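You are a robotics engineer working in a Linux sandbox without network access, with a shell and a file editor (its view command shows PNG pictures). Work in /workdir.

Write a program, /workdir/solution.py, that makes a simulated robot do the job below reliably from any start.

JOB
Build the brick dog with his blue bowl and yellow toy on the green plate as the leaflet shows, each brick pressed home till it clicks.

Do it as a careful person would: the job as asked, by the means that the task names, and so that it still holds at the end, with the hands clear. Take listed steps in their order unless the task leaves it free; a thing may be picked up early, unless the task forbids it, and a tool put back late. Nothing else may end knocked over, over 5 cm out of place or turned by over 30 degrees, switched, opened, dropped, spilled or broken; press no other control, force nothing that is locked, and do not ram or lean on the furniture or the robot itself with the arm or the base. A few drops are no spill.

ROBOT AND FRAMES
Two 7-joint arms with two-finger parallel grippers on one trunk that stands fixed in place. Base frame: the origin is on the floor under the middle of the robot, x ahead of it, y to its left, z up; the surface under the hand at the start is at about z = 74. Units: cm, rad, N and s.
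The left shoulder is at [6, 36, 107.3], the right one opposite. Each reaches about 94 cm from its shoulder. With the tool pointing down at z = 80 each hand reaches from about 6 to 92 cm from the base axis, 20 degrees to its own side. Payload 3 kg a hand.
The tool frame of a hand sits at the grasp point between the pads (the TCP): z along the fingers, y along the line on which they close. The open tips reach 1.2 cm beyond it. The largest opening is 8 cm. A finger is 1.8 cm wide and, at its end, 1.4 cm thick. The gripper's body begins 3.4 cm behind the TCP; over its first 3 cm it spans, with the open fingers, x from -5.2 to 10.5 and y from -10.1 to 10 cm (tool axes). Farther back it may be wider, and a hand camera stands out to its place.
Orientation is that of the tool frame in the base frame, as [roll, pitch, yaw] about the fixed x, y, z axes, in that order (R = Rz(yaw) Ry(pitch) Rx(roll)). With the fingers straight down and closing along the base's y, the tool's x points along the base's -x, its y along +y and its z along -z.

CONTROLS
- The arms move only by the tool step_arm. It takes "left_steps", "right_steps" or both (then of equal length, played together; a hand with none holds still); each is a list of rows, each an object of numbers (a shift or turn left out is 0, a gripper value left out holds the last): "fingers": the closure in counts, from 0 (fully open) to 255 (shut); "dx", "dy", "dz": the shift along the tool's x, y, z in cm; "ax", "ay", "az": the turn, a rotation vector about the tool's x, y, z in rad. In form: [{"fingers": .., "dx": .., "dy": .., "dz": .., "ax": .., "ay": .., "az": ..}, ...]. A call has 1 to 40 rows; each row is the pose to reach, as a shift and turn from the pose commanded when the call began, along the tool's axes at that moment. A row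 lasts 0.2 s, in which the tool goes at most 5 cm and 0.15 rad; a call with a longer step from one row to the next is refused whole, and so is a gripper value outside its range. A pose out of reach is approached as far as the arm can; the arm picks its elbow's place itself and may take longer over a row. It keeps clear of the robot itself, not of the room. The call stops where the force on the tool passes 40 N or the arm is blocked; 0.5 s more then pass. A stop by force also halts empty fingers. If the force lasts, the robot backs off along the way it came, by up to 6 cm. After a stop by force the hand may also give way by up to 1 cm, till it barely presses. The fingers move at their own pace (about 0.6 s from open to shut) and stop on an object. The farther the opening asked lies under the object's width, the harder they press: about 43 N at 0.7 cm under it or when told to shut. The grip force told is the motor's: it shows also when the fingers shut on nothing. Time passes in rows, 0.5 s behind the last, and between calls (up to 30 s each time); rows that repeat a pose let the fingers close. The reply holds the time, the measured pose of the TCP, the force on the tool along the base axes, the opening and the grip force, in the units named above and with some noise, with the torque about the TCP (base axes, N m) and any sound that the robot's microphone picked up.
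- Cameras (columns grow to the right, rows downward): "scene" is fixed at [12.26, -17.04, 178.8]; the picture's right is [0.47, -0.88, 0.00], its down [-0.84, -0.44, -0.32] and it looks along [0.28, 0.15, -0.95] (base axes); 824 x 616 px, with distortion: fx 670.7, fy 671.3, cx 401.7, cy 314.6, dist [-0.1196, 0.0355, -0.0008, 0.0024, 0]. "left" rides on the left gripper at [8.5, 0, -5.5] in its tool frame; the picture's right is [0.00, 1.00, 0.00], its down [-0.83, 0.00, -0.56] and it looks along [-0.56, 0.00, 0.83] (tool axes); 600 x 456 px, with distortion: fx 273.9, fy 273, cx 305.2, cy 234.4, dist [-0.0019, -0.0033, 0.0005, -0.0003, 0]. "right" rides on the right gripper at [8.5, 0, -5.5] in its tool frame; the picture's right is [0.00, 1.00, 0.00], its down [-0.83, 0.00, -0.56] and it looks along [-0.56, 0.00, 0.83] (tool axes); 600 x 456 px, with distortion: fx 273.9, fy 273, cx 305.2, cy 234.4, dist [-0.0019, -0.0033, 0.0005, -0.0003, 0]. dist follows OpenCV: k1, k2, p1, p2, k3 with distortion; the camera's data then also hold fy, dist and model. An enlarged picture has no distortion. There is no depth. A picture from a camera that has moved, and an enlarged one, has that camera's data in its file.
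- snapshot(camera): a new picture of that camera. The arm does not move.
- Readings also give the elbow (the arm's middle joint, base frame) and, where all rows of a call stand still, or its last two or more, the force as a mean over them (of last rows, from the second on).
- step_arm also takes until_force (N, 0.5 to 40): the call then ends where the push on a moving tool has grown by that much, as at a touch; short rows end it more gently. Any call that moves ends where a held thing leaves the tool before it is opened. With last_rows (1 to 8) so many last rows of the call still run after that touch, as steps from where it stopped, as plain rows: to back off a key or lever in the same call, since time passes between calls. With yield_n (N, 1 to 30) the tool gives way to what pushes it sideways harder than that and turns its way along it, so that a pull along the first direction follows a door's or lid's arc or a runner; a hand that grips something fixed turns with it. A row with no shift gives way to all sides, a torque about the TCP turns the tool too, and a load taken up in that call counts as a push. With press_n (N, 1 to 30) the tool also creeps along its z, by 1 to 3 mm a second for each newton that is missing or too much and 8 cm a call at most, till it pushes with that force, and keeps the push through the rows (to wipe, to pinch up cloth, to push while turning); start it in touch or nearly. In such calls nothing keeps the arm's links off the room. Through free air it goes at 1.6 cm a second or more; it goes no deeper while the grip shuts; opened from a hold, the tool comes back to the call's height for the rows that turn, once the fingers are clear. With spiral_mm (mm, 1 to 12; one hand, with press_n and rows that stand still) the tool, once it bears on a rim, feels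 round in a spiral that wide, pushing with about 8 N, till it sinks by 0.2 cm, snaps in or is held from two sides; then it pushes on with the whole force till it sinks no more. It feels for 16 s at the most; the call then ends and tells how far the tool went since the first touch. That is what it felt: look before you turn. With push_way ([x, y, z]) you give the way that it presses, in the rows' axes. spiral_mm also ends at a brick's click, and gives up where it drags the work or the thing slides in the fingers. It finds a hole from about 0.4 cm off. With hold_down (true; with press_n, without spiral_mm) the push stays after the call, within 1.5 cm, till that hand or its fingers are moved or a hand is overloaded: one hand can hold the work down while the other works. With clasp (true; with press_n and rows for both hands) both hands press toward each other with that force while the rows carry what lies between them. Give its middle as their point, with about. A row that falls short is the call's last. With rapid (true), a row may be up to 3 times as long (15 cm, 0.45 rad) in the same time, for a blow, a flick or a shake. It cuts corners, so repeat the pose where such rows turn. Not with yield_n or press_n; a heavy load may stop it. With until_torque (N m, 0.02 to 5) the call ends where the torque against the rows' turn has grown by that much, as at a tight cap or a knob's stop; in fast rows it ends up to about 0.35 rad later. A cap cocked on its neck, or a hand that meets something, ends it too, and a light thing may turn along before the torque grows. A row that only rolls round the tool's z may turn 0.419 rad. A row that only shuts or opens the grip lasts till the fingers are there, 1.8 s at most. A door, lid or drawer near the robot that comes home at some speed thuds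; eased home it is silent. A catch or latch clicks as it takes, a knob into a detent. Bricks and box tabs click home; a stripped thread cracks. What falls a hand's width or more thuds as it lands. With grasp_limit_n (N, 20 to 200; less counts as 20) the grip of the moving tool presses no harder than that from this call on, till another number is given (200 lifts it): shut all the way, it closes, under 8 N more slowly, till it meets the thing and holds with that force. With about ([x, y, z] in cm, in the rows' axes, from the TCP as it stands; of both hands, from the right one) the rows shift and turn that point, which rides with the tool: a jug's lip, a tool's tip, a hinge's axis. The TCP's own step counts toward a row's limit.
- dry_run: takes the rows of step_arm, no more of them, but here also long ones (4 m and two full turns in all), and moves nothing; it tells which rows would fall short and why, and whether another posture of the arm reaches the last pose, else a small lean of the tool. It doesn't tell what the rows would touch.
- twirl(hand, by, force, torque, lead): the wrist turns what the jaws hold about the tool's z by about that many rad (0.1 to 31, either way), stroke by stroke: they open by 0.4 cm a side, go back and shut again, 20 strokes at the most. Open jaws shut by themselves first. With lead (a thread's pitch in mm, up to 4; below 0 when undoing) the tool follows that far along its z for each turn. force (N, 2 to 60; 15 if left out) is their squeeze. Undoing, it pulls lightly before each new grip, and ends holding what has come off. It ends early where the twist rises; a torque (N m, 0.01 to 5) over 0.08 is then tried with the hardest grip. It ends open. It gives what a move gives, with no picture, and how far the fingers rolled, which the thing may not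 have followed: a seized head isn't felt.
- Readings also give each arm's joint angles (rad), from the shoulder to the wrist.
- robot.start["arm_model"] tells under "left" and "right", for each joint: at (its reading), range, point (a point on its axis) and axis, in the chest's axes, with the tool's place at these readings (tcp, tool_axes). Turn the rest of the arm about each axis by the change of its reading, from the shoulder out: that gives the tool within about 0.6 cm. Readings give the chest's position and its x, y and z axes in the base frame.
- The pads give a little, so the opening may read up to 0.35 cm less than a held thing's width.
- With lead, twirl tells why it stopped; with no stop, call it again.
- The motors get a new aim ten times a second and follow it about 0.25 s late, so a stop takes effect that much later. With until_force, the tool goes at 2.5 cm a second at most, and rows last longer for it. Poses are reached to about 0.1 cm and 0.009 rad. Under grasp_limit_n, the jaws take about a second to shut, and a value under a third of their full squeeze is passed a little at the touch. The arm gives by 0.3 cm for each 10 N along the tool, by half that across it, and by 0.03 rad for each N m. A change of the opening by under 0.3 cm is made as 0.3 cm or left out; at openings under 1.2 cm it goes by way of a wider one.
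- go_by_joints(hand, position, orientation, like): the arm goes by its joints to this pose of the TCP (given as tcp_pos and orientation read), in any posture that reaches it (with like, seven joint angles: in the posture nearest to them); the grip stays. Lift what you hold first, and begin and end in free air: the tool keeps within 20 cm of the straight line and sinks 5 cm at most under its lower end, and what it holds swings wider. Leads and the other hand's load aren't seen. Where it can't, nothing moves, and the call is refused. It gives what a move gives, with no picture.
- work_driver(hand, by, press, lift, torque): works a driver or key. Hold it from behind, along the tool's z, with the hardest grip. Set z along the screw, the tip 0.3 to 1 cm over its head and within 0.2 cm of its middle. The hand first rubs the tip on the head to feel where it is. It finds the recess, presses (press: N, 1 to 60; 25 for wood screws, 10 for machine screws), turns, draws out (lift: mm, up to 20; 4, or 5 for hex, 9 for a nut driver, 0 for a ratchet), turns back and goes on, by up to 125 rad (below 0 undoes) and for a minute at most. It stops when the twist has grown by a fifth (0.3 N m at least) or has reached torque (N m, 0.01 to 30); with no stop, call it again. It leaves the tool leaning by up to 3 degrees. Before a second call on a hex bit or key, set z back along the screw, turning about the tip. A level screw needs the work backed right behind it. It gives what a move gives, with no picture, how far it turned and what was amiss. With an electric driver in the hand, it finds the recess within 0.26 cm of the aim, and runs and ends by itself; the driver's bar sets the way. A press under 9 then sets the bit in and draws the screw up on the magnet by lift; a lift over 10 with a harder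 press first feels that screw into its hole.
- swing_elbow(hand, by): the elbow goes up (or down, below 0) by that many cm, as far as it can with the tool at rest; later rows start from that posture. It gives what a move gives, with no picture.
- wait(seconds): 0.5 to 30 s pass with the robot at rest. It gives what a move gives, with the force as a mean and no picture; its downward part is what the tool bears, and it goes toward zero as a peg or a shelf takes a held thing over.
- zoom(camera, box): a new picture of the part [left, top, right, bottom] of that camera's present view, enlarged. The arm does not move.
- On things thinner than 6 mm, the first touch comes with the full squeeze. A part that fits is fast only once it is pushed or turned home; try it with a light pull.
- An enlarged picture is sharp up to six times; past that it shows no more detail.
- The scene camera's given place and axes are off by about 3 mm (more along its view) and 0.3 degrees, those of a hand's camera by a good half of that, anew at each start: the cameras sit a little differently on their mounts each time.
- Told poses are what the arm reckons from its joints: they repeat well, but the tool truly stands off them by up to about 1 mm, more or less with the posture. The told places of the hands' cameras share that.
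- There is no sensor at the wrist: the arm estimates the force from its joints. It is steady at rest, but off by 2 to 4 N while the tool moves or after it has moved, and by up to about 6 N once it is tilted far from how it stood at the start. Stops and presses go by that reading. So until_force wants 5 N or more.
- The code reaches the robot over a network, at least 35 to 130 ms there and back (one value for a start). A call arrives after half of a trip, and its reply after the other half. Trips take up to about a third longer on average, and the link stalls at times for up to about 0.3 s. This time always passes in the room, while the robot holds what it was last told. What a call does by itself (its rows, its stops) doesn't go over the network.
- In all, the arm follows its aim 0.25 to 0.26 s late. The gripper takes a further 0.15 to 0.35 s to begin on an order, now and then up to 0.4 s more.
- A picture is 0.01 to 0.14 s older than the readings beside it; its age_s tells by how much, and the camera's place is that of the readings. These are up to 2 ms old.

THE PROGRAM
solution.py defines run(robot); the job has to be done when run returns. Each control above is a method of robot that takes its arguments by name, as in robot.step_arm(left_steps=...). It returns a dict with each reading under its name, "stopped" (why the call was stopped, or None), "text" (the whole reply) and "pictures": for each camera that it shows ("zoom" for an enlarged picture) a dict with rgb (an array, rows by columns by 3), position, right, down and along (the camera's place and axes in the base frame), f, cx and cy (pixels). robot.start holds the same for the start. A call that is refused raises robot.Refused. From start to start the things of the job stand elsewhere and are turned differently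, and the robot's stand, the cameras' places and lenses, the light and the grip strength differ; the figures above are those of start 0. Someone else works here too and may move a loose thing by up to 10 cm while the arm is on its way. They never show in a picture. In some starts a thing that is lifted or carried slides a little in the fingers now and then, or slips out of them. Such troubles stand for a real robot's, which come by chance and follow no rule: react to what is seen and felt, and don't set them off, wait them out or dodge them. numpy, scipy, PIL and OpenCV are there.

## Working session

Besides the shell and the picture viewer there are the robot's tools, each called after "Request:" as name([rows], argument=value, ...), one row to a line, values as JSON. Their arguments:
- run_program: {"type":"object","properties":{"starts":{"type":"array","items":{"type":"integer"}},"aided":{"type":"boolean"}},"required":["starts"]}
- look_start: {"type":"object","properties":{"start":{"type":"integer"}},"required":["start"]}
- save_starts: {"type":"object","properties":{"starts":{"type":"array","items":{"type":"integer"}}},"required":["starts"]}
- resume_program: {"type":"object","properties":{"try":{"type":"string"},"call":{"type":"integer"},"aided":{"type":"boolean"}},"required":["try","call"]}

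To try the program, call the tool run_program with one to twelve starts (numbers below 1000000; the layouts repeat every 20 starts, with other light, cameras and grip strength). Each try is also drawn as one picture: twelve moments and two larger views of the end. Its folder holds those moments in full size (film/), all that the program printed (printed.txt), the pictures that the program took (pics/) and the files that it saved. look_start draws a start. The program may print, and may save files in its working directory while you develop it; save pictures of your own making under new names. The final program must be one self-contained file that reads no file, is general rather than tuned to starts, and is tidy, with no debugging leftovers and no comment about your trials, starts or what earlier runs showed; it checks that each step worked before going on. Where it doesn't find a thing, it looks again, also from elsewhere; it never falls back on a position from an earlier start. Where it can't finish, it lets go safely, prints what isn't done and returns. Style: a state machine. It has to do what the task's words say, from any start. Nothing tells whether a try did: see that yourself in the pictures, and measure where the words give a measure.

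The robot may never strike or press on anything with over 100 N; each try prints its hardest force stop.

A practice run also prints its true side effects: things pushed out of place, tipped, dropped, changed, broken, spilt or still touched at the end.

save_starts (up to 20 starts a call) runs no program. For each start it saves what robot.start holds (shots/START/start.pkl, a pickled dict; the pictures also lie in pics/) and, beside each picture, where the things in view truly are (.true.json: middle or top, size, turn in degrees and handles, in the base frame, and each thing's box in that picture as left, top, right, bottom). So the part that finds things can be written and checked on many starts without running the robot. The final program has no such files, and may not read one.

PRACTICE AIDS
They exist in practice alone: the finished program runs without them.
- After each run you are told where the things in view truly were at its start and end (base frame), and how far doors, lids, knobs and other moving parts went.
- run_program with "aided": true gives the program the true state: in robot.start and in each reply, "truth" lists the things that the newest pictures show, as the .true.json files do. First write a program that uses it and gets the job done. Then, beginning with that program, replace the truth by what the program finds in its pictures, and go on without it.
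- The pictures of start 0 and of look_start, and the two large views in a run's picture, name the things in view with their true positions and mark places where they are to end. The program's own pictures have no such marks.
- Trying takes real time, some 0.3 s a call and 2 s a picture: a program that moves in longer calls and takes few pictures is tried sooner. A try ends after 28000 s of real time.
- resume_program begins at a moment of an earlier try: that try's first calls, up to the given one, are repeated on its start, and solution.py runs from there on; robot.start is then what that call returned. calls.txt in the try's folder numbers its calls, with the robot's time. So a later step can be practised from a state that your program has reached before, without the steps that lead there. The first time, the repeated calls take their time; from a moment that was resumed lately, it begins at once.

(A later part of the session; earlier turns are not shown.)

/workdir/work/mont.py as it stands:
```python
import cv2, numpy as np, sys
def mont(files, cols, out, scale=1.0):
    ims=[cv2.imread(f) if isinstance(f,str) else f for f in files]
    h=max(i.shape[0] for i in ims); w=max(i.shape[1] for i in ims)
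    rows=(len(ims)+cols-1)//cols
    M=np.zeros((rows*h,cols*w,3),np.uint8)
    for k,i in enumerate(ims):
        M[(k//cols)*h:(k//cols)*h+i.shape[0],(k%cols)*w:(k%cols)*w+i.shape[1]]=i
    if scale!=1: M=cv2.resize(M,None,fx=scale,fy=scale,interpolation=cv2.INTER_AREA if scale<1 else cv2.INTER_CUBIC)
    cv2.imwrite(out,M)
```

View /workdir/work/m0.png

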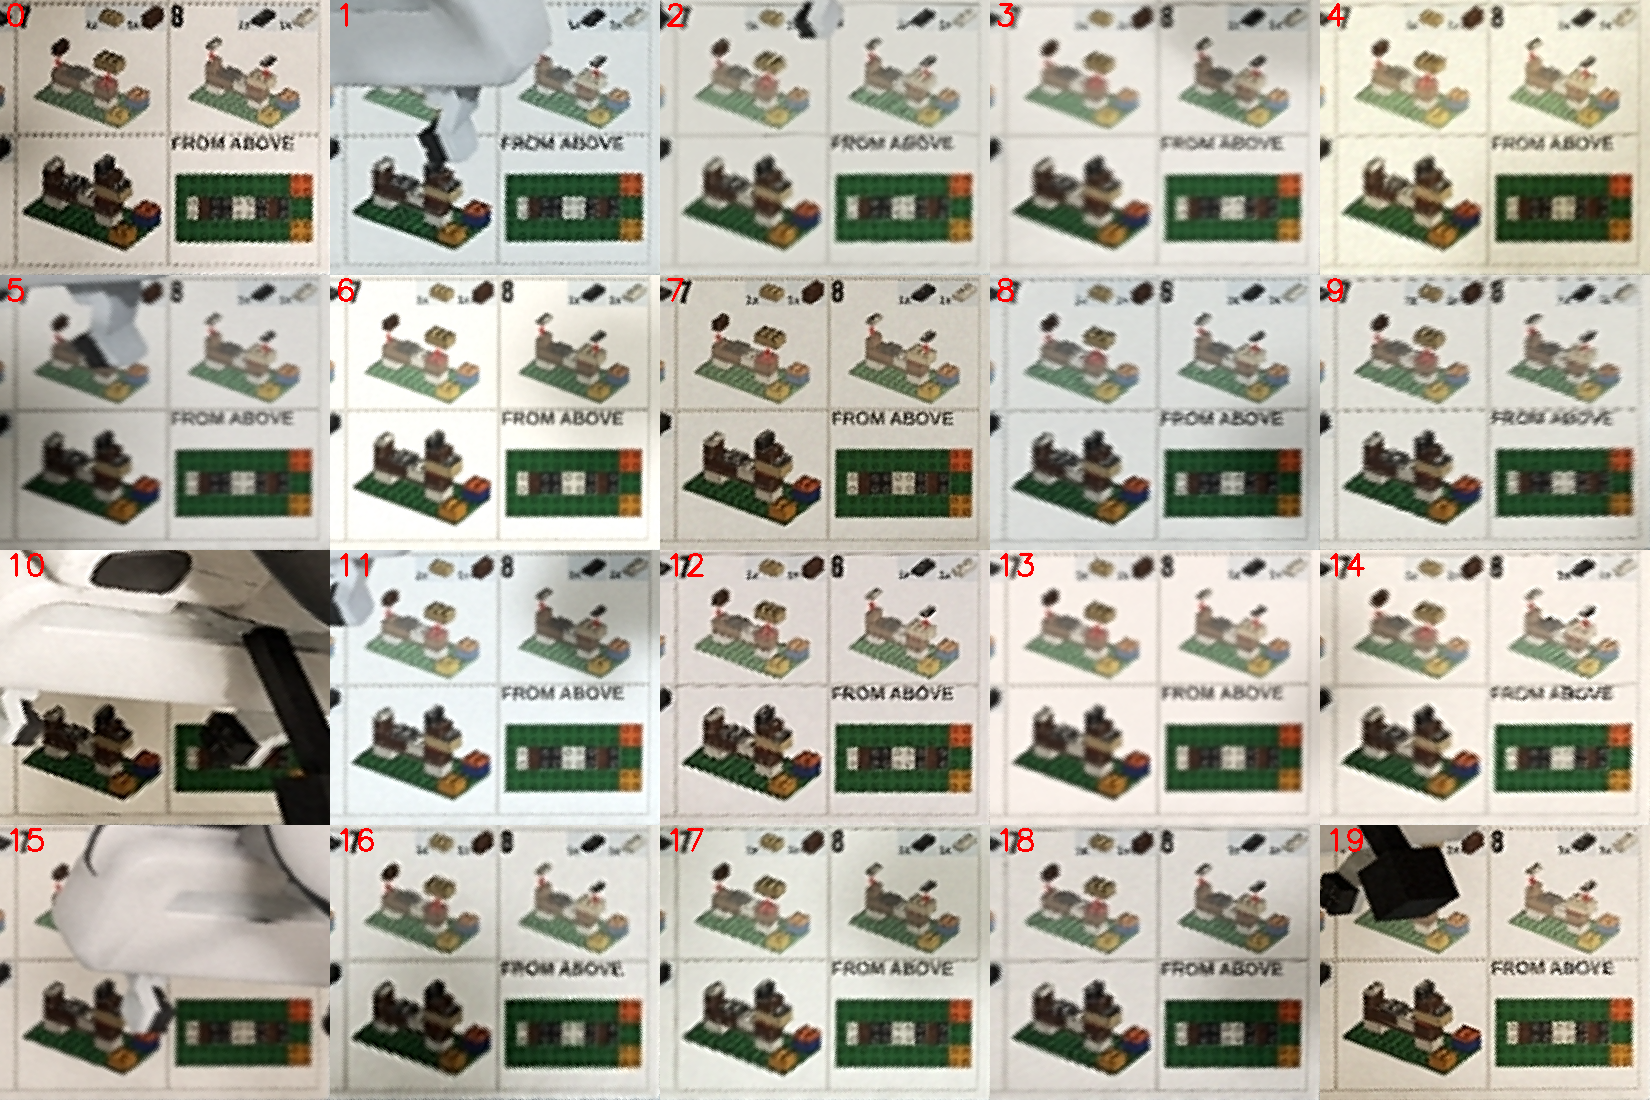

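```bash
cd /workdir; cat > work/lib0.py <<'E'
import numpy as np, cv2, time, pickle
from scipy.spatial.transform import Rotation as Rot
def Rdown(yaw): return Rot.from_euler('xyz',[np.pi,0,np.pi+yaw]).as_matrix()
class Rig:
    def __init__(s,robot):
        s.robot=robot; s.r=robot.start; s.n=0
    def pose(s,h):
        return np.array(s.r[h+'_tcp_pos'],float), Rot.from_euler('xyz',s.r[h+'_orientation']).as_matrix()
    def show(s,h,tag=''):
        r=s.r
        extra=[l for l in r['text'].split('\n') if not l.startswith(('left','right','chest','t:'))]
        print(tag,'t',r['t'],r[h+'_tcp_pos'],r[h+'_orientation'],'F',r[h+'_wrist_force'],'T',r[h+'_wrist_torque'],'open',r[h+'_opening'],r[h+'_finger_force'],r['stopped'],extra)
    def step(s,h,rows,tag='',**kw):
        s.r=s.robot.step_arm(**{h+'_steps':rows},**kw); s.show(h,tag); return s.r
    def go(s,h,p1,R1=None,fingers=None,v=4,tag='go',hold=0,**kw):
        p0,R0=s.pose(h)
        if R1 is None: R1=R0
        d=R0.T@(np.array(p1)-p0); w=Rot.from_matrix(R0.T@R1).as_rotvec()
        n=int(max(1,np.ceil(np.linalg.norm(d)/v),np.ceil(np.linalg.norm(w)/0.13)))
        out=[]
        for k in range(1,n+1):
            a=k/n
            row=dict(zip(['dx','dy','dz','ax','ay','az'],map(float,np.r_[d*a,w*a])))
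            if fingers is not None: row['fingers']=fingers
            out.append(row)
        out+=[out[-1]]*hold
        return s.step(h,out,tag+str(np.round(p1,2)),**kw)
    def pic(s,h,box=None,name=''):
        if box is None: p=s.robot.snapshot(camera=h)['pictures'][h]
        else: p=s.robot.zoom(camera=h,box=box)['pictures']['zoom']
        s.n+=1
        pickle.dump((p,{k:v for k,v in s.r.items() if k!='pictures'}),open(f'p{s.n:03d}_{name}.pkl','wb'))
        cv2.imwrite(f'p{s.n:03d}_{name}.png',p['rgb'][...,::-1])
        return p
def fing(w): return int(round(255*(1-w/8)))
E
cat work/lib0.py > solution.py; cat >> solution.py <<'E'
def run(robot):
    g=Rig(robot);h='right'
    yaw=np.radians(38)
    g.go(h,[51.1,-16.7,83],Rdown(yaw),fingers=fing(5))
    g.go(h,[51.1,-16.7,83],Rdown(yaw))
    g.pic(h,name='hover'); g.pic(h,[230,170,380,284],'hover')
    g.go(h,[51.1,-16.7,75.9],Rdown(yaw),v=2)
    g.go(h,[51.1,-16.7,75.9],Rdown(yaw))
    g.pic(h,[205,270,405,422],'down')
    g.step(h,[{'fingers':255}],'close')
    g.pic(h,[205,270,405,422],'closed')
    g.go(h,[51.1,-16.7,81],Rdown(yaw))
    g.pic(h,[205,270,405,422],'lifted')
    py=np.radians(94); c,s=np.cos(py),np.sin(py)
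    u=(2-6)*1.6
    T=np.array([41.6+c*u,-19.8+s*u])
    yaw=py-np.pi
    g.go(h,[*T,80],Rdown(yaw))
    g.go(h,[*T,80],Rdown(yaw))
    g.pic(h,name='over');g.pic(h,[185,220,425,402],'over')
    g.go(h,[*T,77.4],Rdown(yaw),v=1)
    g.go(h,[*T,77.4],Rdown(yaw),v=1)
    g.pic(h,[185,220,425,402],'near')
    for k in range(10):
        g.step(h,[{'dz':0.15},{'dz':0.15},{'dz':0.15}],'down')
        if abs(g.r[h+'_wrist_force'][2])>30: break
    g.pic(h,[185,220,425,402],'pressed')
    g.step(h,[{'fingers':fing(4.5)}],'open')
    g.step(h,[{'dz':-2},{'dz':-4}],'up')
    g.pic(h,[185,180,425,362],'after')
E
```

```text
(no output)
```

Request:
run_program(starts=[0])

```text
start 0: the program ran to its end; ended at 30 s after 32 calls; force stops 0; side effects: none; picture: runs/004_start0/film.png
truly, at the start (base frame, cm): green base plate middle [41.6, -19.8, 74.5], turned 94.0 degrees; white two-by-two brick middle [30.9, -26.1, 75.2], turned 114.0 degrees; white two-by-two brick middle [56.5, 4.5, 75.2], turned -66.0 degrees; blue two-by-two brick middle [35.7, -35.5, 75.2], turned -54.0 degrees; yellow two-by-two brick middle [33.8, 7.5, 75.2], turned 35.0 degrees; brown two-by-eight building plate middle [30.3, -14.6, 74.5], turned -77.0 degrees; orange two-by-two building plate middle [46.5, 36.8, 74.5], turned -29.0 degrees; brown two-by-four brick middle [52.7, -41.0, 75.2], turned -22.0 degrees; white two-by-two brick middle [51.1, -16.7, 75.2], turned 38.0 degrees; brown two-by-two brick middle [51.8, 28.8, 75.2], turned -171.0 degrees; black two-by-two building plate middle [30.4, 38.4, 74.5], turned -2.0 degrees; red two-by-two building plate middle [69.3, -21.3, 74.5], turned -107.0 degrees; brown one-by-two brick middle [36.9, 15.8, 75.2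], turned 15.0 degrees; beige two-by-three brick middle [55.3, 12.1, 75.2], turned 47.0 degrees; white one-by-two building plate middle [63.8, -30.5, 74.5], turned 99.0 degrees; black one-by-two building plate middle [56.4, 21.2, 74.5], turned 36.0 degrees
truly, at the end (base frame, cm): green base plate middle [41.6, -19.8, 74.5], turned 94.0 degrees; white two-by-two brick middle [30.9, -26.1, 75.2], turned 114.0 degrees; white two-by-two brick middle [56.5, 4.5, 75.2], turned -66.0 degrees; blue two-by-two brick middle [35.7, -35.5, 75.2], turned -54.0 degrees; yellow two-by-two brick middle [33.8, 7.5, 75.2], turned 35.0 degrees; brown two-by-eight building plate middle [30.3, -14.6, 74.5], turned -77.0 degrees; orange two-by-two building plate middle [46.5, 36.8, 74.5], turned -29.0 degrees; brown two-by-four brick middle [52.7, -41.0, 75.2], turned -22.0 degrees; white two-by-two brick middle [42.0, -26.2, 75.8], turned -86.0 degrees; brown two-by-two brick middle [51.8, 28.8, 75.2], turned -171.0 degrees; black two-by-two building plate middle [30.4, 38.4, 74.5], turned -2.0 degrees; red two-by-two building plate middle [69.3, -21.3, 74.5], turned -107.0 degrees; brown one-by-two brick middle [36.9, 15.8, 75.2], turned 15.0 degrees; beige two-by-three brick middle [55.3, 12.1, 75.2], turned 47.0 degrees; white one-by-two building plate middle [63.8, -30.5, 74.5], turned 99.0 degrees; black one-by-two building plate middle [56.4, 21.2, 74.5], turned 36.0 degrees
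16.7  75.9] t 4.7 [51.13, -16.72, 75.92] [3.142, 0.005, -2.485] F [1.6, -1.7, -0.2] T [0.14, 0.39, 0.02] open 4.99 0.0 None []
go[ 51.1 -16.7  75.9] t 5.4 [51.13, -16.72, 75.93] [3.14, -0.002, -2.477] F [1.1, -1.3, -0.2] T [0.13, 0.22, 0.01] open 4.99 0.0 None []
close t 7.6 [51.13, -16.72, 75.93] [3.14, -0.002, -2.477] F [1.1, -1.3, -0.3] T [0.12, 0.22, 0.02] open 3.07 43.4 None []
go[ 51.1 -16.7  81. ] t 8.7 [51.02, -16.65, 80.94] [-3.136, 0.002, -2.478] F [1.8, 0.7, -0.8] T [-0.21, 0.31, 0.13] open 3.07 43.0 None []
go[ 42.05 -26.18  80.  ] t 12.7 [42.08, -26.16, 80.1] [-3.14, 0.0, 1.646] F [0.4, -1.6, 0.5] T [0.27, 0.07, 0.17] open 3.07 42.3 None []
go[ 42.05 -26.18  80.  ] t 13.5 [42.1, -26.17, 79.98] [-3.14, 0.0, 1.639] F [0.3, -2.0, 1.0] T [0.2, 0.25, 0.19] open 3.07 42.9 None []
go[ 42.05 -26.18  77.4 ] t 14.8 [42.03, -26.23, 77.37] [-3.14, 0.0, 1.639] F [0.5, -1.2, 0.4] T [0.24, 0.28, 0.1] open 3.07 42.6 None []
go[ 42.05 -26.18  77.4 ] t 15.6 [42.03, -26.21, 77.39] [-3.14, 0.0, 1.639] F [0.5, -1.2, 0.2] T [0.27, 0.3, 0.1] open 3.07 43.1 None []
down t 16.8 [42.03, -26.23, 77.29] [-3.14, 0.0, 1.639] F [0.7, -0.7, 1.1] T [0.14, 0.19, 0.15] open 3.07 42.7 None []
down t 18.0 [42.02, -26.23, 77.13] [-3.14, 0.0, 1.639] F [1.0, -0.4, 1.5] T [0.16, 0.18, 0.17] open 3.07 42.3 None []
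down t 19.2 [42.0, -26.22, 76.98] [-3.14, 0.0, 1.639] F [1.2, -0.2, 1.1] T [0.02, 0.24, 0.2] open 3.07 43.2 None []
down t 20.3 [42.06, -26.17, 76.9] [3.14, 0.0, 1.639] F [2.0, -0.3, 2.8] T [0.02, 0.23, 0.19] open 3.07 42.5 None []
down t 21.5 [42.07, -26.17, 76.88] [3.14, 0.0, 1.639] F [0.3, -0.8, 6.6] T [0.0, 0.29, 0.18] open 3.07 42.9 None []
down t 22.7 [42.07, -26.17, 76.85] [3.14, 0.0, 1.639] F [-0.3, -1.4, 9.3] T [0.03, 0.29, 0.18] open 3.07 43.5 None []
down t 23.9 [42.06, -26.17, 76.69] [3.14, 0.0, 1.639] F [-0.4, -1.3, 9.7] T [0.06, 0.33, 0.21] open 3.07 42.3 None []
down t 25.0 [42.09, -26.17, 76.56] [3.14, -0.002, 1.639] F [-0.7, -1.0, 11.6] T [0.02, 0.31, 0.26] open 3.07 42.7 None ['heard: click']
down t 26.2 [42.09, -26.17, 76.56] [3.14, -0.002, 1.639] F [0.1, -0.2, 15.7] T [0.0, 0.38, 0.21] open 3.07 42.6 None []
down t 27.4 [42.09, -26.17, 76.56] [3.14, -0.002, 1.639] F [-0.7, -0.5, 18.6] T [-0.01, 0.41, 0.22] open 3.07 42.9 None []
open t 29.1 [42.07, -26.18, 76.56] [3.141, 0.0, 1.637] F [2.1, -1.2, 0.0] T [0.07, 0.31, 0.06] open 4.45 0.1 None []
up t 30.1 [41.99, -26.21, 79.94] [3.14, 0.0, 1.637] F [1.1, -0.1, 0.6] T [0.03, 0.2, 0.16] open 4.45 0.0 None []
```

```bash
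cd /workdir/work; python3 -c "
from mont import mont;import glob
f=sorted(glob.glob('../runs/004_start0/p0*.png'));print(f)
mont([f[i] for i in (0,1,2,3,4,6,7,8,9)],3,'m0.png')"
```

```text
['../runs/004_start0/p001_hover.png', '../runs/004_start0/p002_hover.png', '../runs/004_start0/p003_down.png', '../runs/004_start0/p004_closed.png', '../runs/004_start0/p005_lifted.png', '../runs/004_start0/p006_over.png', '../runs/004_start0/p007_over.png', '../runs/004_start0/p008_near.png', '../runs/004_start0/p009_pressed.png', '../runs/004_start0/p010_after.png']
```

View /workdir/work/m0.png

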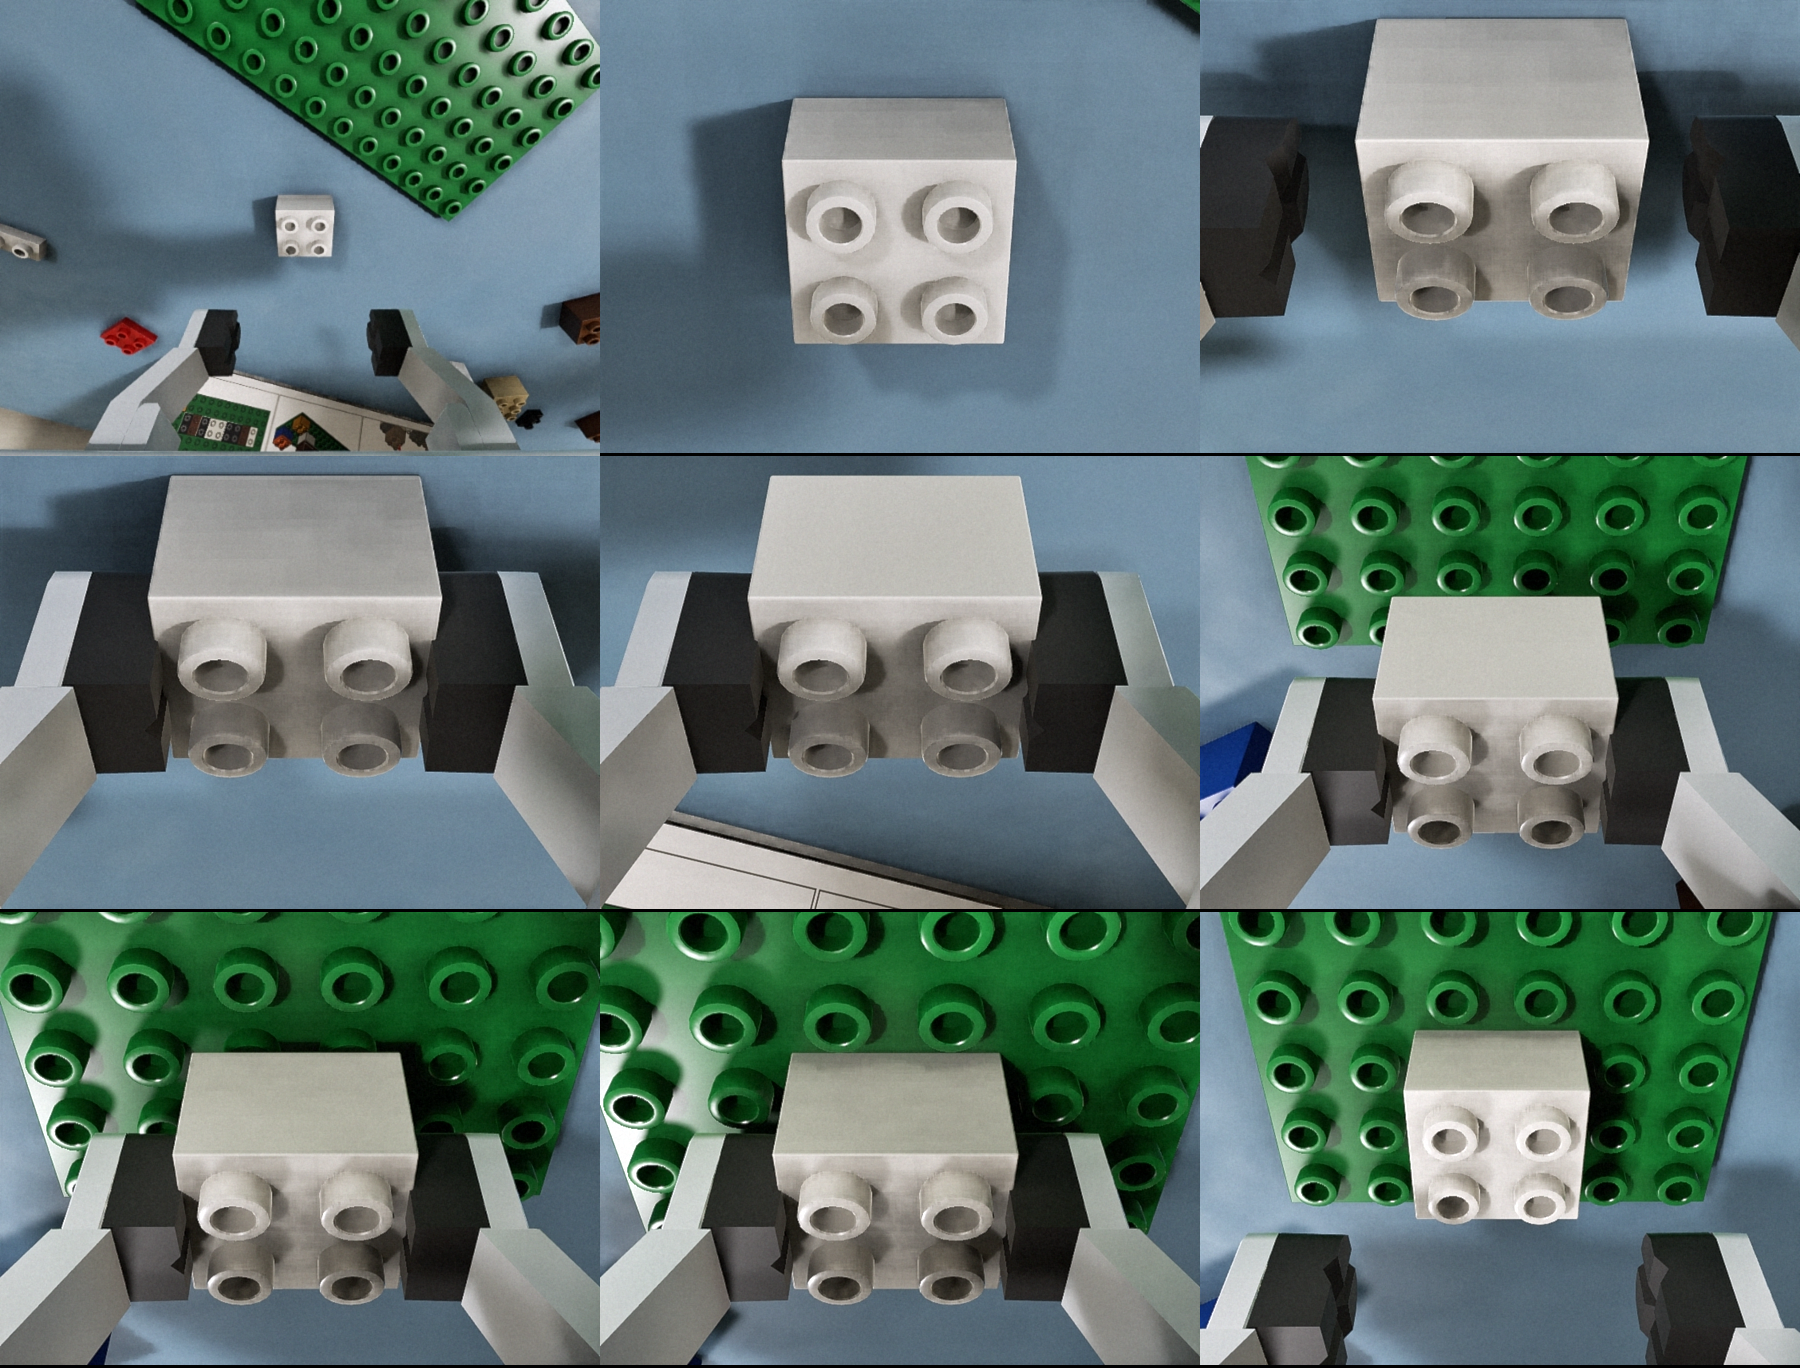

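```bash
cd /workdir; cat work/lib0.py > solution.py; cat >> solution.py <<'E'
B,P=1.92,0.64
# name, x,y,yaw, nu, h, col, row, z0, side
PLAN=[('white',51.1,-16.7,38,2,B,1,2,P,0),('white',30.9,-26.1,114,2,B,7,2,P,0),
('yellow',33.8,7.5,35,2,B,10,0,P,0),('blue',35.7,-35.5,-54,2,B,10,4,P,0),
('orange',46.5,36.8,-29,2,P,10,4,P+B,0),('brown',30.3,-14.6,-77,8,P,1,2,P+B,0),
('brown',52.7,-41,-22,4,B,1,2,2*P+B,0),('white',56.5,4.5,-66,2,B,5,2,2*P+B,1),('brown',51.8,28.8,-171,2,B,7,2,2*P+B,1),
('black',30.4,38.4,-2,2,P,3,2,2*P+2*B,0),('red',69.3,-21.3,-107,2,P,7,2,2*P+2*B,0),
('brown',36.9,15.8,15+90,1,B,1,2,2*P+2*B,0),('beige',55.3,12.1,47,3,B,7,2,3*P+2*B,0),
('white',63.8,-30.5,99+90,1,P,1,2,2*P+3*B,0),('black',56.4,21.2,36+90,1,P,9,2,3*P+3*B,0),
('brown',44.1,6.1,61,2,B,7,2,3*P+3*B,-1),('black',31.8,-1.5,60+90,1,B,7,2,3*P+4*B,0)]
SH={'left':np.array([6,36]),'right':np.array([6,-36])}
PARK={'left':[42,45,100],'right':[42,-55,100]}
def near(yaw,ref,per): return ref+(yaw-ref+per/2)%per-per/2
def run(robot):
    g=Rig(robot)
    for h in PARK: g.go(h,PARK[h],Rdown(0))
    last=None
    for k,(name,x,y,yaw,nu,hh,col,row,z0,side) in enumerate(PLAN):
        print('=====',k,name,nu,hh)
        h='left' if y>10 else 'right'
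        if last and last!=h: g.go(last,PARK[last],Rdown(0))
        last=h
        az=np.arctan2(y-SH[h][1],x-SH[h][0])
        yaw=near(np.radians(yaw),az,np.pi/2 if nu==2 else np.pi)
        if name=='red': yaw=np.radians(73)
        g.go(h,[x,y,92],Rdown(yaw),fingers=fing(5))
        g.go(h,[x,y,83],Rdown(yaw))
        g.pic(h,[185,150,425,332] if nu<5 else [145,100,465,343],f'{k}hover')
        gz=1.85 if hh==B else 1.33
        g.go(h,[x,y,74.5+gz],Rdown(yaw),v=2)
        g.go(h,[x,y,74+gz],Rdown(yaw))
        g.step(h,[{'fingers':255}],'close')
        gp=g.pose(h)[0]; gz=gp[2]-74
        g.go(h,[x,y,92],Rdown(yaw))
        py=np.radians(94); c,s=np.cos(py),np.sin(py)
        u=(col+nu/2-6)*1.6; v=(row+1-3)*1.6
        T=np.array([41.6+c*u-s*v,-19.8+s*u+c*v]); U=np.array([c,s])
        az=np.arctan2(T[1]-SH[h][1],T[0]-SH[h][0])
        off=Rdown(yaw).T@np.r_[gp[:2]-[x,y],0]
        yaw=near(py,az,np.pi); R=Rdown(yaw)
        T=T+(R@off)[:2]
        g.go(h,[*T,92],R)
        zs=74+z0+gz
        T2=T+U*0.1*side
        g.go(h,[*T2,zs+3],R)
        g.pic(h,None,f'{k}overfull');g.pic(h,[185,200,425,382] if nu<5 else [145,150,465,393],f'{k}over')
        g.go(h,[*T2,zs+0.6],R,v=1)
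        g.go(h,[*T,zs+0.55],R,v=1)
        print('seat z',zs)
        g.step(h,[{}]*3,'press',press_n=25,spiral_mm=3)
        g.pic(h,[185,220,425,402],f'{k}pressed')
        g.step(h,[{'fingers':fing(4.2)}],'open')
        g.go(h,[*T,zs+7],R)
        g.pic(h,[145,100,465,343],f'{k}after')
        g.go(h,[*T,92],R)
    g.go(last,PARK[last],Rdown(0))
E
```

```text
(no output)
```

Request:
run_program(starts=[0])

```text
start 0: the program ran to its end; ended at 629 s after 334 calls; force stops 0; side effects: none; picture: runs/005_start0/film.png
truly, at the start (base frame, cm): green base plate middle [41.6, -19.8, 74.5], turned 94.0 degrees; white two-by-two brick middle [30.9, -26.1, 75.2], turned 114.0 degrees; white two-by-two brick middle [56.5, 4.5, 75.2], turned -66.0 degrees; blue two-by-two brick middle [35.7, -35.5, 75.2], turned -54.0 degrees; yellow two-by-two brick middle [33.8, 7.5, 75.2], turned 35.0 degrees; brown two-by-eight building plate middle [30.3, -14.6, 74.5], turned -77.0 degrees; orange two-by-two building plate middle [46.5, 36.8, 74.5], turned -29.0 degrees; brown two-by-four brick middle [52.7, -41.0, 75.2], turned -22.0 degrees; white two-by-two brick middle [51.1, -16.7, 75.2], turned 38.0 degrees; brown two-by-two brick middle [51.8, 28.8, 75.2], turned -171.0 degrees; black two-by-two building plate middle [30.4, 38.4, 74.5], turned -2.0 degrees; red two-by-two building plate middle [69.3, -21.3, 74.5], turned -107.0 degrees; brown one-by-two brick middle [36.9, 15.8, 75.2], turned 15.0 degrees; beige two-by-three brick middle [55.3, 12.1, 75.2], turned 47.0 degrees; white one-by-two building plate middle [63.8, -30.5, 74.5], turned 99.0 degrees; black one-by-two building plate middle [56.4, 21.2, 74.5], turned 36.0 degrees
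truly, at the end (base frame, cm): green base plate middle [46.3, -14.2, 74.5], turned 97.0 degrees; white two-by-two brick middle [45.8, -11.1, 76.0], turned -173.0 degrees; white two-by-two brick middle [45.7, -17.3, 78.1], turned -23.0 degrees; blue two-by-two brick middle [41.8, -7.0, 76.2], turned 8.0 degrees; yellow two-by-two brick middle [48.4, -5.9, 75.8], turned 97.0 degrees; brown two-by-eight building plate middle [45.6, -19.2, 77.4], turned -119.0 degrees; orange two-by-two building plate middle [41.8, -7.3, 77.9], turned -82.0 degrees; brown two-by-four brick middle [43.3, -21.4, 78.8], turned 60.0 degrees; white two-by-two brick middle [47.1, -20.5, 75.8], turned 97.0 degrees; brown two-by-two brick middle [47.2, -14.6, 77.7], turned 61.0 degrees; black two-by-two building plate middle [30.4, 38.4, 74.5], turned -2.0 degrees; red two-by-two building plate middle [35.1, -12.0, 76.6], turned -90.0 degrees; brown one-by-two brick middle [42.9, -27.7, 75.2], turned 18.0 degrees; beige two-by-three brick middle [35.1, -12.7, 75.2], turned -90.0 degrees; white one-by-two building plate middle [43.6, -25.1, 74.7], turned 173.0 degrees; black one-by-two building plate middle [38.5, -15.5, 74.5], turned -150.0 degrees
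 92.  ] t 582.4 [41.46, -16.63, 92.14] [-3.136, 0.002, -1.501] F [2.2, -0.1, -0.8] T [0.07, 0.37, 0.08] open 4.16 0.1 None []
===== 16 black 1 1.92
go[31.8 -1.5 92. ] t 587.7 [31.8, -1.48, 91.93] [-3.138, -0.002, 2.617] F [-0.3, 0.0, -1.1] T [-0.08, 0.0, 0.02] open 4.96 0.2 None []
go[31.8 -1.5 83. ] t 588.9 [31.79, -1.47, 83.05] [-3.14, 0.002, 2.616] F [1.5, -1.4, 0.9] T [0.03, 0.17, 0.1] open 4.96 0.0 None []
go[31.8  -1.5  76.35] t 590.5 [31.79, -1.57, 76.29] [-3.141, 0.0, 2.625] F [-0.6, -0.7, 1.0] T [0.1, 0.22, 0.2] open 4.96 0.0 None []
go[31.8  -1.5  75.85] t 591.3 [31.83, -1.45, 75.91] [-3.141, 0.0, 2.616] F [-1.1, -0.9, 1.9] T [-0.1, -0.03, 0.24] open 4.96 0.1 None []
close t 592.5 [31.81, -1.45, 75.92] [-3.142, 0.0, 2.618] F [-1.2, -0.6, 1.9] T [-0.01, 0.03, 0.23] open 3.07 43.1 None []
go[31.8 -1.5 92. ] t 594.0 [31.74, -1.52, 91.93] [-3.14, 0.0, 2.618] F [0.8, -0.8, -1.5] T [0.15, 0.03, 0.16] open 3.07 43.0 None []
go[ 41.39 -17.43  92.  ] t 598.0 [41.44, -17.41, 91.97] [-3.14, 0.0, -1.51] F [0.6, 0.2, -0.3] T [-0.16, 0.15, -0.01] open 3.07 43.2 None []
go[ 41.39 -17.43  88.52] t 598.8 [41.34, -17.44, 88.53] [-3.14, 0.002, -1.497] F [-0.4, -0.7, 0.3] T [0.03, -0.02, 0.26] open 3.07 43.2 None []
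go[ 41.39 -17.43  86.12] t 600.1 [41.38, -17.43, 86.13] [-3.14, 0.002, -1.497] F [0.8, -1.0, 0.7] T [0.1, 0.23, 0.23] open 3.07 43.1 None []
go[ 41.39 -17.43  86.07] t 600.9 [41.36, -17.42, 86.02] [3.139, 0.0, -1.505] F [1.0, -1.4, 0.3] T [-0.03, 0.11, -0.05] open 3.07 43.0 None []
seat z 85.52
press t 621.1 [41.05, -17.15, 80.05] [-3.044, -0.037, -1.517] F [0.4, -1.6, 0.2] T [0.11, 0.12, 0.09] open 3.07 42.8 stopped in row 3 (right hand): it sank and bears again, or is held from two sides; the commanded pose is now the measured one ['the right tool went since the first touch: [-0.41, 0.27, -1.59]', 'stopped in row 3 (right hand): it sank and bears again, or is held from two sides; the commanded pose is now the measured one']
open t 622.4 [41.04, -17.16, 80.04] [-3.044, -0.037, -1.517] F [0.4, -1.8, -0.8] T [0.18, 0.04, 0.12] open 4.16 0.1 None []
go[ 41.39 -17.43  92.52] t 623.9 [41.35, -17.45, 92.53] [-3.138, 0.002, -1.501] F [1.2, -0.8, 2.1] T [-0.07, 0.23, 0.05] open 4.16 0.1 None []
go[ 41.39 -17.43  92.  ] t 624.7 [41.41, -17.45, 91.98] [3.137, -0.003, -1.501] F [0.0, -1.7, 4.4] T [0.22, 0.02, 0.04] open 4.16 0.1 None []
go[ 42 -55 100] t 628.7 [41.99, -54.96, 99.96] [3.14, 0.0, -3.14] F [0.5, -2.2, -0.9] T [0.22, 0.12, 0.15] open 4.16 0.1 None []
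```

```bash
cd /workdir; grep -E "^(=====|press|seat|close)" runs/005_start0/printed.txt | cut -c1-330 | sed 's/; the commanded pose is now the measured one//g' | head -42
```

```text
===== 0 white 2 1.92
close t 14.1 [51.1, -16.65, 75.86] [-3.138, 0.003, -2.471] F [0.1, -0.8, 0.2] T [-0.01, 0.07, 0.08] open 3.07 42.3 None []
seat z 76.5
press t 34.5 [41.89, -26.1, 76.51] [-3.14, 0.002, -1.499] F [1.4, 1.3, 0.1] T [-0.1, 0.03, 0.11] open 3.07 43.2 stopped in row 3 (right hand): it sank and bears again, or is held from two sides ['the right tool went since the first touch: [-0.17, 0.06, -0.42]', 'heard: click', 'stopped
===== 1 white 2 1.92
close t 45.9 [30.94, -26.05, 75.85] [-3.141, 0.0, -2.717] F [1.4, -0.1, 0.1] T [0.02, 0.32, 0.09] open 3.07 42.8 None []
seat z 76.49
press t 70.7 [41.61, -16.5, 76.89] [3.138, -0.007, -1.508] F [0.0, -1.0, 6.1] T [0.31, 0.09, 0.01] open 3.07 42.9 None ['the right tool went since the first touch: [0.24, 0.07, 0.0]']
===== 2 yellow 2 1.92
close t 82.2 [33.78, 7.52, 75.88] [3.136, 0.002, -2.538] F [0.5, -2.4, 0.3] T [0.18, 0.22, 0.02] open 3.07 43.2 None []
seat z 76.52
press t 103.5 [44.34, -11.38, 76.54] [3.135, 0.004, -1.536] F [-0.6, -0.6, 0.3] T [0.01, 0.0, 0.05] open 3.07 43.0 stopped in row 3 (right hand): it sank and bears again, or is held from two sides ['the right tool went since the first touch: [0.12, 0.19, -0.29]', 'heard: click', 'stopp
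===== 3 blue 2 1.92
close t 114.4 [35.65, -35.45, 75.84] [3.135, 0.0, -2.515] F [-1.2, -0.7, 1.5] T [-0.13, -0.05, 0.15] open 3.07 43.4 None []
seat z 76.48
press t 140.4 [38.02, -11.96, 76.88] [-3.138, 0.0, -1.511] F [-1.8, 0.4, 6.7] T [0.08, 0.04, -0.01] open 3.07 43.0 None ['the right tool went since the first touch: [0.27, 0.06, 0.0]']
===== 4 orange 2 0.64
close t 153.8 [46.55, 36.81, 75.39] [3.14, -0.002, 2.637] F [1.7, -1.8, -0.1] T [0.24, 0.18, 0.14] open 3.07 43.4 None []
seat z 77.95
press t 178.8 [38.16, -12.06, 78.74] [3.14, -0.005, 1.629] F [0.9, 0.3, 6.3] T [0.29, 0.17, 0.04] open 3.07 43.2 None ['the left tool went since the first touch: [0.26, 0.07, -0.01]']
===== 5 brown 8 0.64
close t 195.0 [30.29, -14.6, 75.43] [3.14, 0.003, -1.348] F [1.0, -2.0, 1.0] T [0.2, 0.09, 0.09] open 3.07 42.7 None []
seat z 77.99000000000001
press t 219.7 [42.02, -21.41, 78.5] [3.136, -0.009, -1.492] F [0.6, 1.0, 7.6] T [-0.14, 0.35, 0.08] open 3.07 43.0 None ['the right tool went since the first touch: [0.28, 0.0, -0.1]']
===== 6 brown 4 1.92
close t 232.9 [52.68, -41.03, 75.77] [3.138, -0.002, 2.76] F [1.2, -0.2, 1.4] T [0.04, 0.36, 0.01] open 3.07 43.0 None []
seat z 78.97
press t 254.2 [41.68, -24.53, 79.2] [-3.119, -0.057, -1.559] F [-0.3, -1.2, -0.1] T [-0.03, 0.23, 0.09] open 3.07 43.5 stopped in row 3 (right hand): it sank and bears again, or is held from two sides ['the right tool went since the first touch: [-0.31, 0.07, -0.64]', 'stopped in row 3
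===== 7 white 2 1.92
close t 265.4 [56.47, 4.5, 75.78] [3.141, -0.005, -2.726] F [-1.2, -0.4, -0.2] T [-0.2, 0.16, 0.16] open 3.07 43.7 None []
seat z 78.98
press t 291.4 [41.64, -20.11, 79.26] [-3.141, 0.012, -1.501] F [3.7, 2.8, 10.6] T [-0.05, 0.42, 0.09] open 3.07 42.7 None ['the right tool went since the first touch: [0.02, -0.33, -0.39]']
===== 8 brown 2 1.92
close t 306.7 [51.78, 28.77, 75.87] [-3.138, 0.001, -2.978] F [1.2, 0.9, 1.2] T [-0.09, -0.07, 0.18] open 3.07 43.3 None []
seat z 79.07000000000001
press t 331.6 [41.75, -16.19, 79.47] [3.142, -0.009, 1.628] F [-0.4, -0.3, 9.7] T [0.08, -0.11, 0.0] open 3.07 43.2 None ['the left tool went since the first touch: [0.32, 0.4, -0.4]']
===== 9 black 2 0.64
close t 343.8 [31.26, 37.54, 88.99] [-3.138, -0.019, 3.08] F [2.5, 1.0, 1.5] T [-0.16, 0.31, 0.02] open 0.0 33.3 None []
seat z 94.11
press t 363.9 [41.06, -23.95, 86.67] [-3.14, -0.003, 1.637] F [-0.5, -1.2, 1.9] T [0.07, -0.17, 0.12] open 0.0 33.3 None []
===== 10 red 2 0.64
close t 381.1 [69.22, -21.29, 75.29] [3.138, -0.003, -1.866] F [0.7, 0.5, -0.2] T [-0.25, 0.12, 0.19] open 3.07 43.1 None []
```

View /workdir/runs/005_start0/film.png

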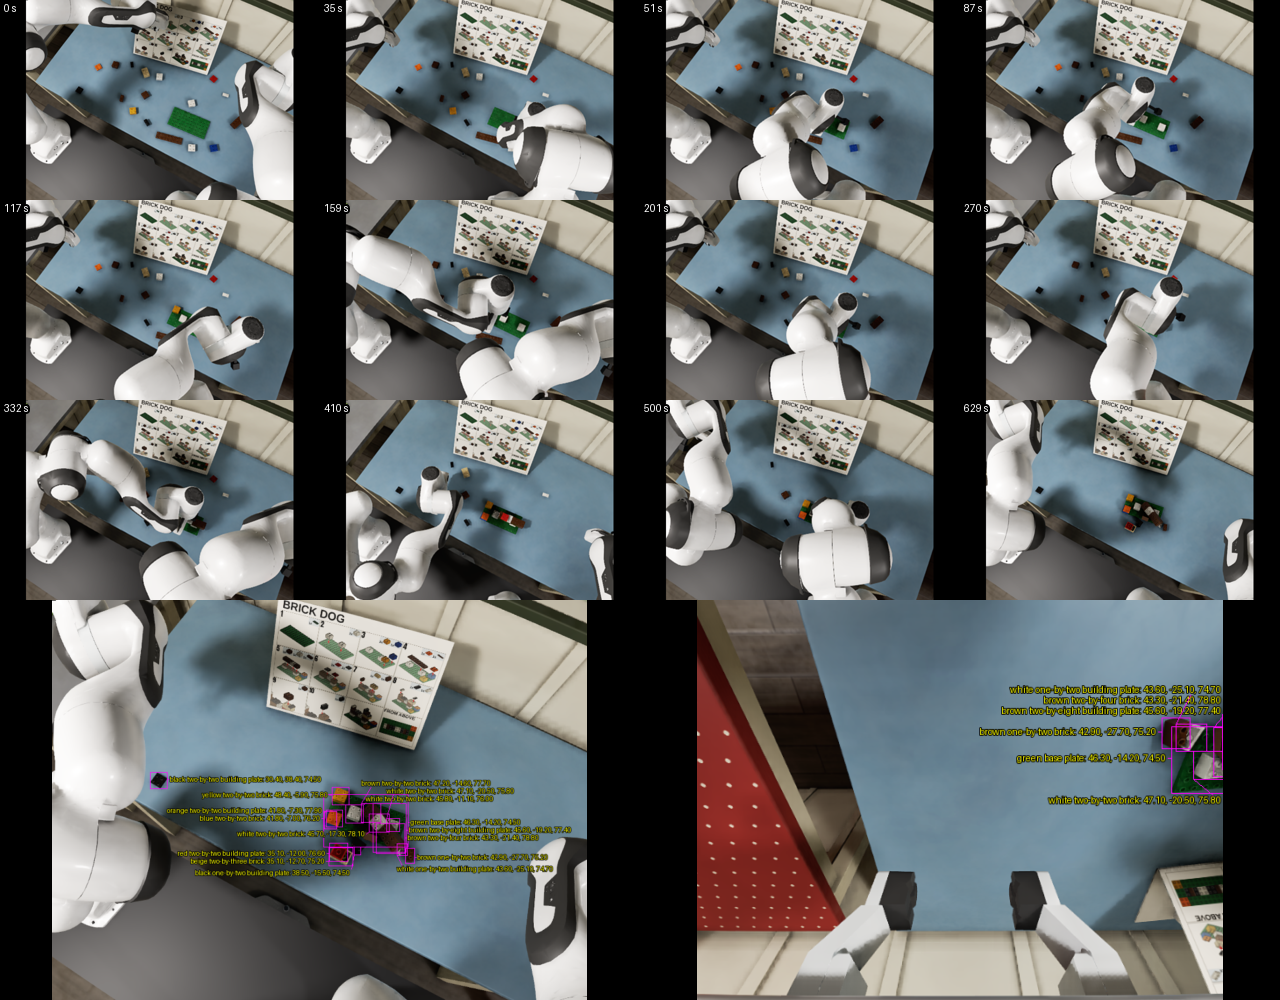

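```bash
cd /workdir; awk '/===== 9/,/===== 11/' runs/005_start0/printed.txt | cut -c1-420 | sed 's/; the commanded pose is now the measured one//g'; ls -la --time-style=full-iso runs/005_start0 | head -5
```

```text
===== 9 black 2 0.64
go[30.4 38.4 92. ] t 339.8 [30.97, 37.21, 92.06] [3.14, -0.003, 3.07] F [1.6, 0.7, 1.5] T [-0.03, 0.13, 0.16] open 4.99 0.0 None []
go[30.4 38.4 83. ] t 340.6 [31.09, 37.29, 91.09] [-3.138, -0.011, 3.077] F [1.2, 0.2, 1.6] T [-0.03, -0.01, 0.23] open 4.99 0.0 None []
go[30.4  38.4  75.83] t 341.4 [31.19, 37.36, 90.15] [-3.136, -0.012, 3.077] F [2.0, 0.6, 1.0] T [-0.02, 0.21, 0.23] open 4.99 0.0 None []
go[30.4  38.4  75.33] t 342.2 [31.29, 37.54, 88.96] [-3.136, -0.012, 3.077] F [2.7, 0.4, 2.0] T [-0.09, 0.29, 0.15] open 4.99 0.0 None []
close t 343.8 [31.26, 37.54, 88.99] [-3.138, -0.019, 3.08] F [2.5, 1.0, 1.5] T [-0.16, 0.31, 0.02] open 0.0 33.3 None []
go[30.4 38.4 92. ] t 344.5 [31.12, 37.79, 89.99] [-3.138, -0.019, 3.089] F [1.8, 0.8, -0.5] T [-0.09, 0.17, 0.06] open 0.0 33.1 None []
go[ 41.06 -23.94  92.  ] t 348.3 [41.11, -23.95, 92.07] [-3.142, -0.005, 1.637] F [1.2, 0.0, 2.4] T [-0.11, 0.1, 0.1] open 0.0 33.3 None []
go[ 41.06 -23.94  97.11] t 349.3 [40.99, -23.88, 97.06] [3.141, 0.003, 1.648] F [1.5, -0.3, 0.9] T [0.09, 0.01, 0.1] open 0.0 33.3 None []
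go[ 41.06 -23.94  94.71] t 350.6 [41.11, -23.95, 94.72] [3.14, 0.004, 1.637] F [1.6, -0.9, 2.9] T [0.19, 0.08, 0.03] open 0.0 33.4 None []
go[ 41.06 -23.94  94.66] t 351.4 [41.13, -23.95, 94.64] [-3.14, -0.003, 1.637] F [1.7, -0.7, 2.6] T [0.11, 0.15, 0.04] open 0.0 33.4 None []
seat z 94.11
press t 363.9 [41.06, -23.95, 86.67] [-3.14, -0.003, 1.637] F [-0.5, -1.2, 1.9] T [0.07, -0.17, 0.12] open 0.0 33.3 None []
open t 365.2 [41.07, -23.95, 86.67] [-3.14, -0.003, 1.637] F [-0.4, -1.3, 1.9] T [0.1, -0.18, 0.15] open 4.19 0.0 None []
go[ 41.06 -23.94 101.11] t 366.7 [41.01, -23.87, 101.14] [-3.141, 0.0, 1.646] F [1.6, 2.3, -0.1] T [-0.3, 0.08, -0.05] open 4.19 0.0 None []
go[ 41.06 -23.94  92.  ] t 367.9 [41.15, -23.96, 91.92] [3.14, 0.003, 1.637] F [1.2, 0.1, 1.0] T [-0.15, 0.02, 0.09] open 4.19 0.0 None []
===== 10 red 2 0.64
go[ 42  45 100] t 372.1 [41.81, 45.06, 100.18] [-3.14, 0.003, -3.14] F [1.5, 0.0, 1.9] T [-0.01, 0.08, 0.13] open 4.19 0.0 None []
go[ 69.3 -21.3  92. ] t 375.9 [69.26, -21.33, 92.06] [3.138, -0.004, -1.867] F [-0.1, 0.4, -0.5] T [-0.06, 0.23, 0.12] open 4.99 0.1 None []
go[ 69.3 -21.3  83. ] t 377.2 [69.3, -21.22, 82.97] [-3.138, 0.004, -1.866] F [-0.7, -0.9, 1.4] T [0.04, -0.04, 0.24] open 4.99 0.1 None []
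go[ 69.3  -21.3   75.83] t 378.6 [69.37, -21.29, 75.88] [-3.14, 0.002, -1.866] F [0.5, 0.1, 0.8] T [-0.03, 0.28, 0.13] open 4.99 0.1 None []
go[ 69.3  -21.3   75.33] t 379.4 [69.24, -21.33, 75.28] [-3.14, 0.0, -1.866] F [-0.2, 0.6, 1.1] T [-0.01, 0.0, 0.19] open 4.99 0.0 None []
close t 381.1 [69.22, -21.29, 75.29] [3.138, -0.003, -1.866] F [0.7, 0.5, -0.2] T [-0.25, 0.12, 0.19] open 3.07 43.1 None []
go[ 69.3 -21.3  92. ] t 382.7 [69.3, -21.33, 91.99] [3.142, 0.0, -1.866] F [0.9, -0.2, 0.1] T [0.03, 0.11, 0.16] open 3.07 42.7 None []
go[ 41.3  -16.63  92.  ] t 385.6 [41.26, -16.51, 91.95] [-3.14, 0.0, -1.503] F [1.2, -0.2, -0.5] T [-0.09, 0.22, 0.09] open 3.07 43.2 None []
go[ 41.3  -16.63  83.41] t 387.0 [41.33, -16.63, 83.38] [3.142, 0.002, -1.503] F [2.6, -1.8, 0.3] T [0.25, 0.4, 0.24] open 3.07 42.8 None []
go[ 41.3  -16.63  81.01] t 388.3 [41.26, -16.54, 81.23] [3.14, 0.003, -1.503] F [-0.9, -1.9, 10.4] T [0.12, 0.24, 0.11] open 3.07 43.5 None []
go[ 41.3  -16.63  80.96] t 389.1 [41.28, -16.55, 81.21] [3.141, 0.007, -1.499] F [-2.9, -0.7, 19.8] T [0.25, 0.37, 0.21] open 3.07 42.7 None []
seat z 80.41000000000001
press t 395.3 [41.48, -16.82, 81.15] [-3.121, -0.012, -1.52] F [1.6, 1.5, 2.9] T [-0.02, 0.3, 0.04] open 3.07 42.8 stopped in row 3 (right hand): it sank and bears again, or is held from two sides ['the right tool went since the first touch: [0.19, -0.24, -0.08]', 'heard: click', 'stopped in row 3 (right hand): it sank and bears again, or is held from two sides; the command
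open t 396.6 [41.48, -16.86, 81.15] [-3.121, -0.012, -1.52] F [2.3, 0.2, 1.1] T [-0.03, 0.4, 0.04] open 4.16 0.0 None []
go[ 41.3  -16.63  87.41] t 398.0 [41.36, -16.66, 87.4] [3.142, -0.003, -1.503] F [-0.4, -1.2, 1.1] T [0.08, -0.11, 0.11] open 4.16 0.0 None []
go[ 41.3  -16.63  92.  ] t 399.0 [41.22, -16.52, 91.93] [3.142, -0.002, -1.501] F [1.5, -2.0, -1.6] T [0.18, 0.33, 0.08] open 4.16 0.1 None []
===== 11 brown 1 1.92
total 100576
drwxr-xr-x 4 agent agent   12288 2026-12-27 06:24:32.871548350 +0000 .
drwxr-xr-x 6 agent agent    4096 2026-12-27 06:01:33.887497949 +0000 ..
-rw-r--r-- 1 agent agent    6576 1970-01-01 00:00:00.000000000 +0000 calls.txt
drwxr-xr-x 2 agent agent    4096 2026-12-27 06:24:32.835548349 +0000 film
```

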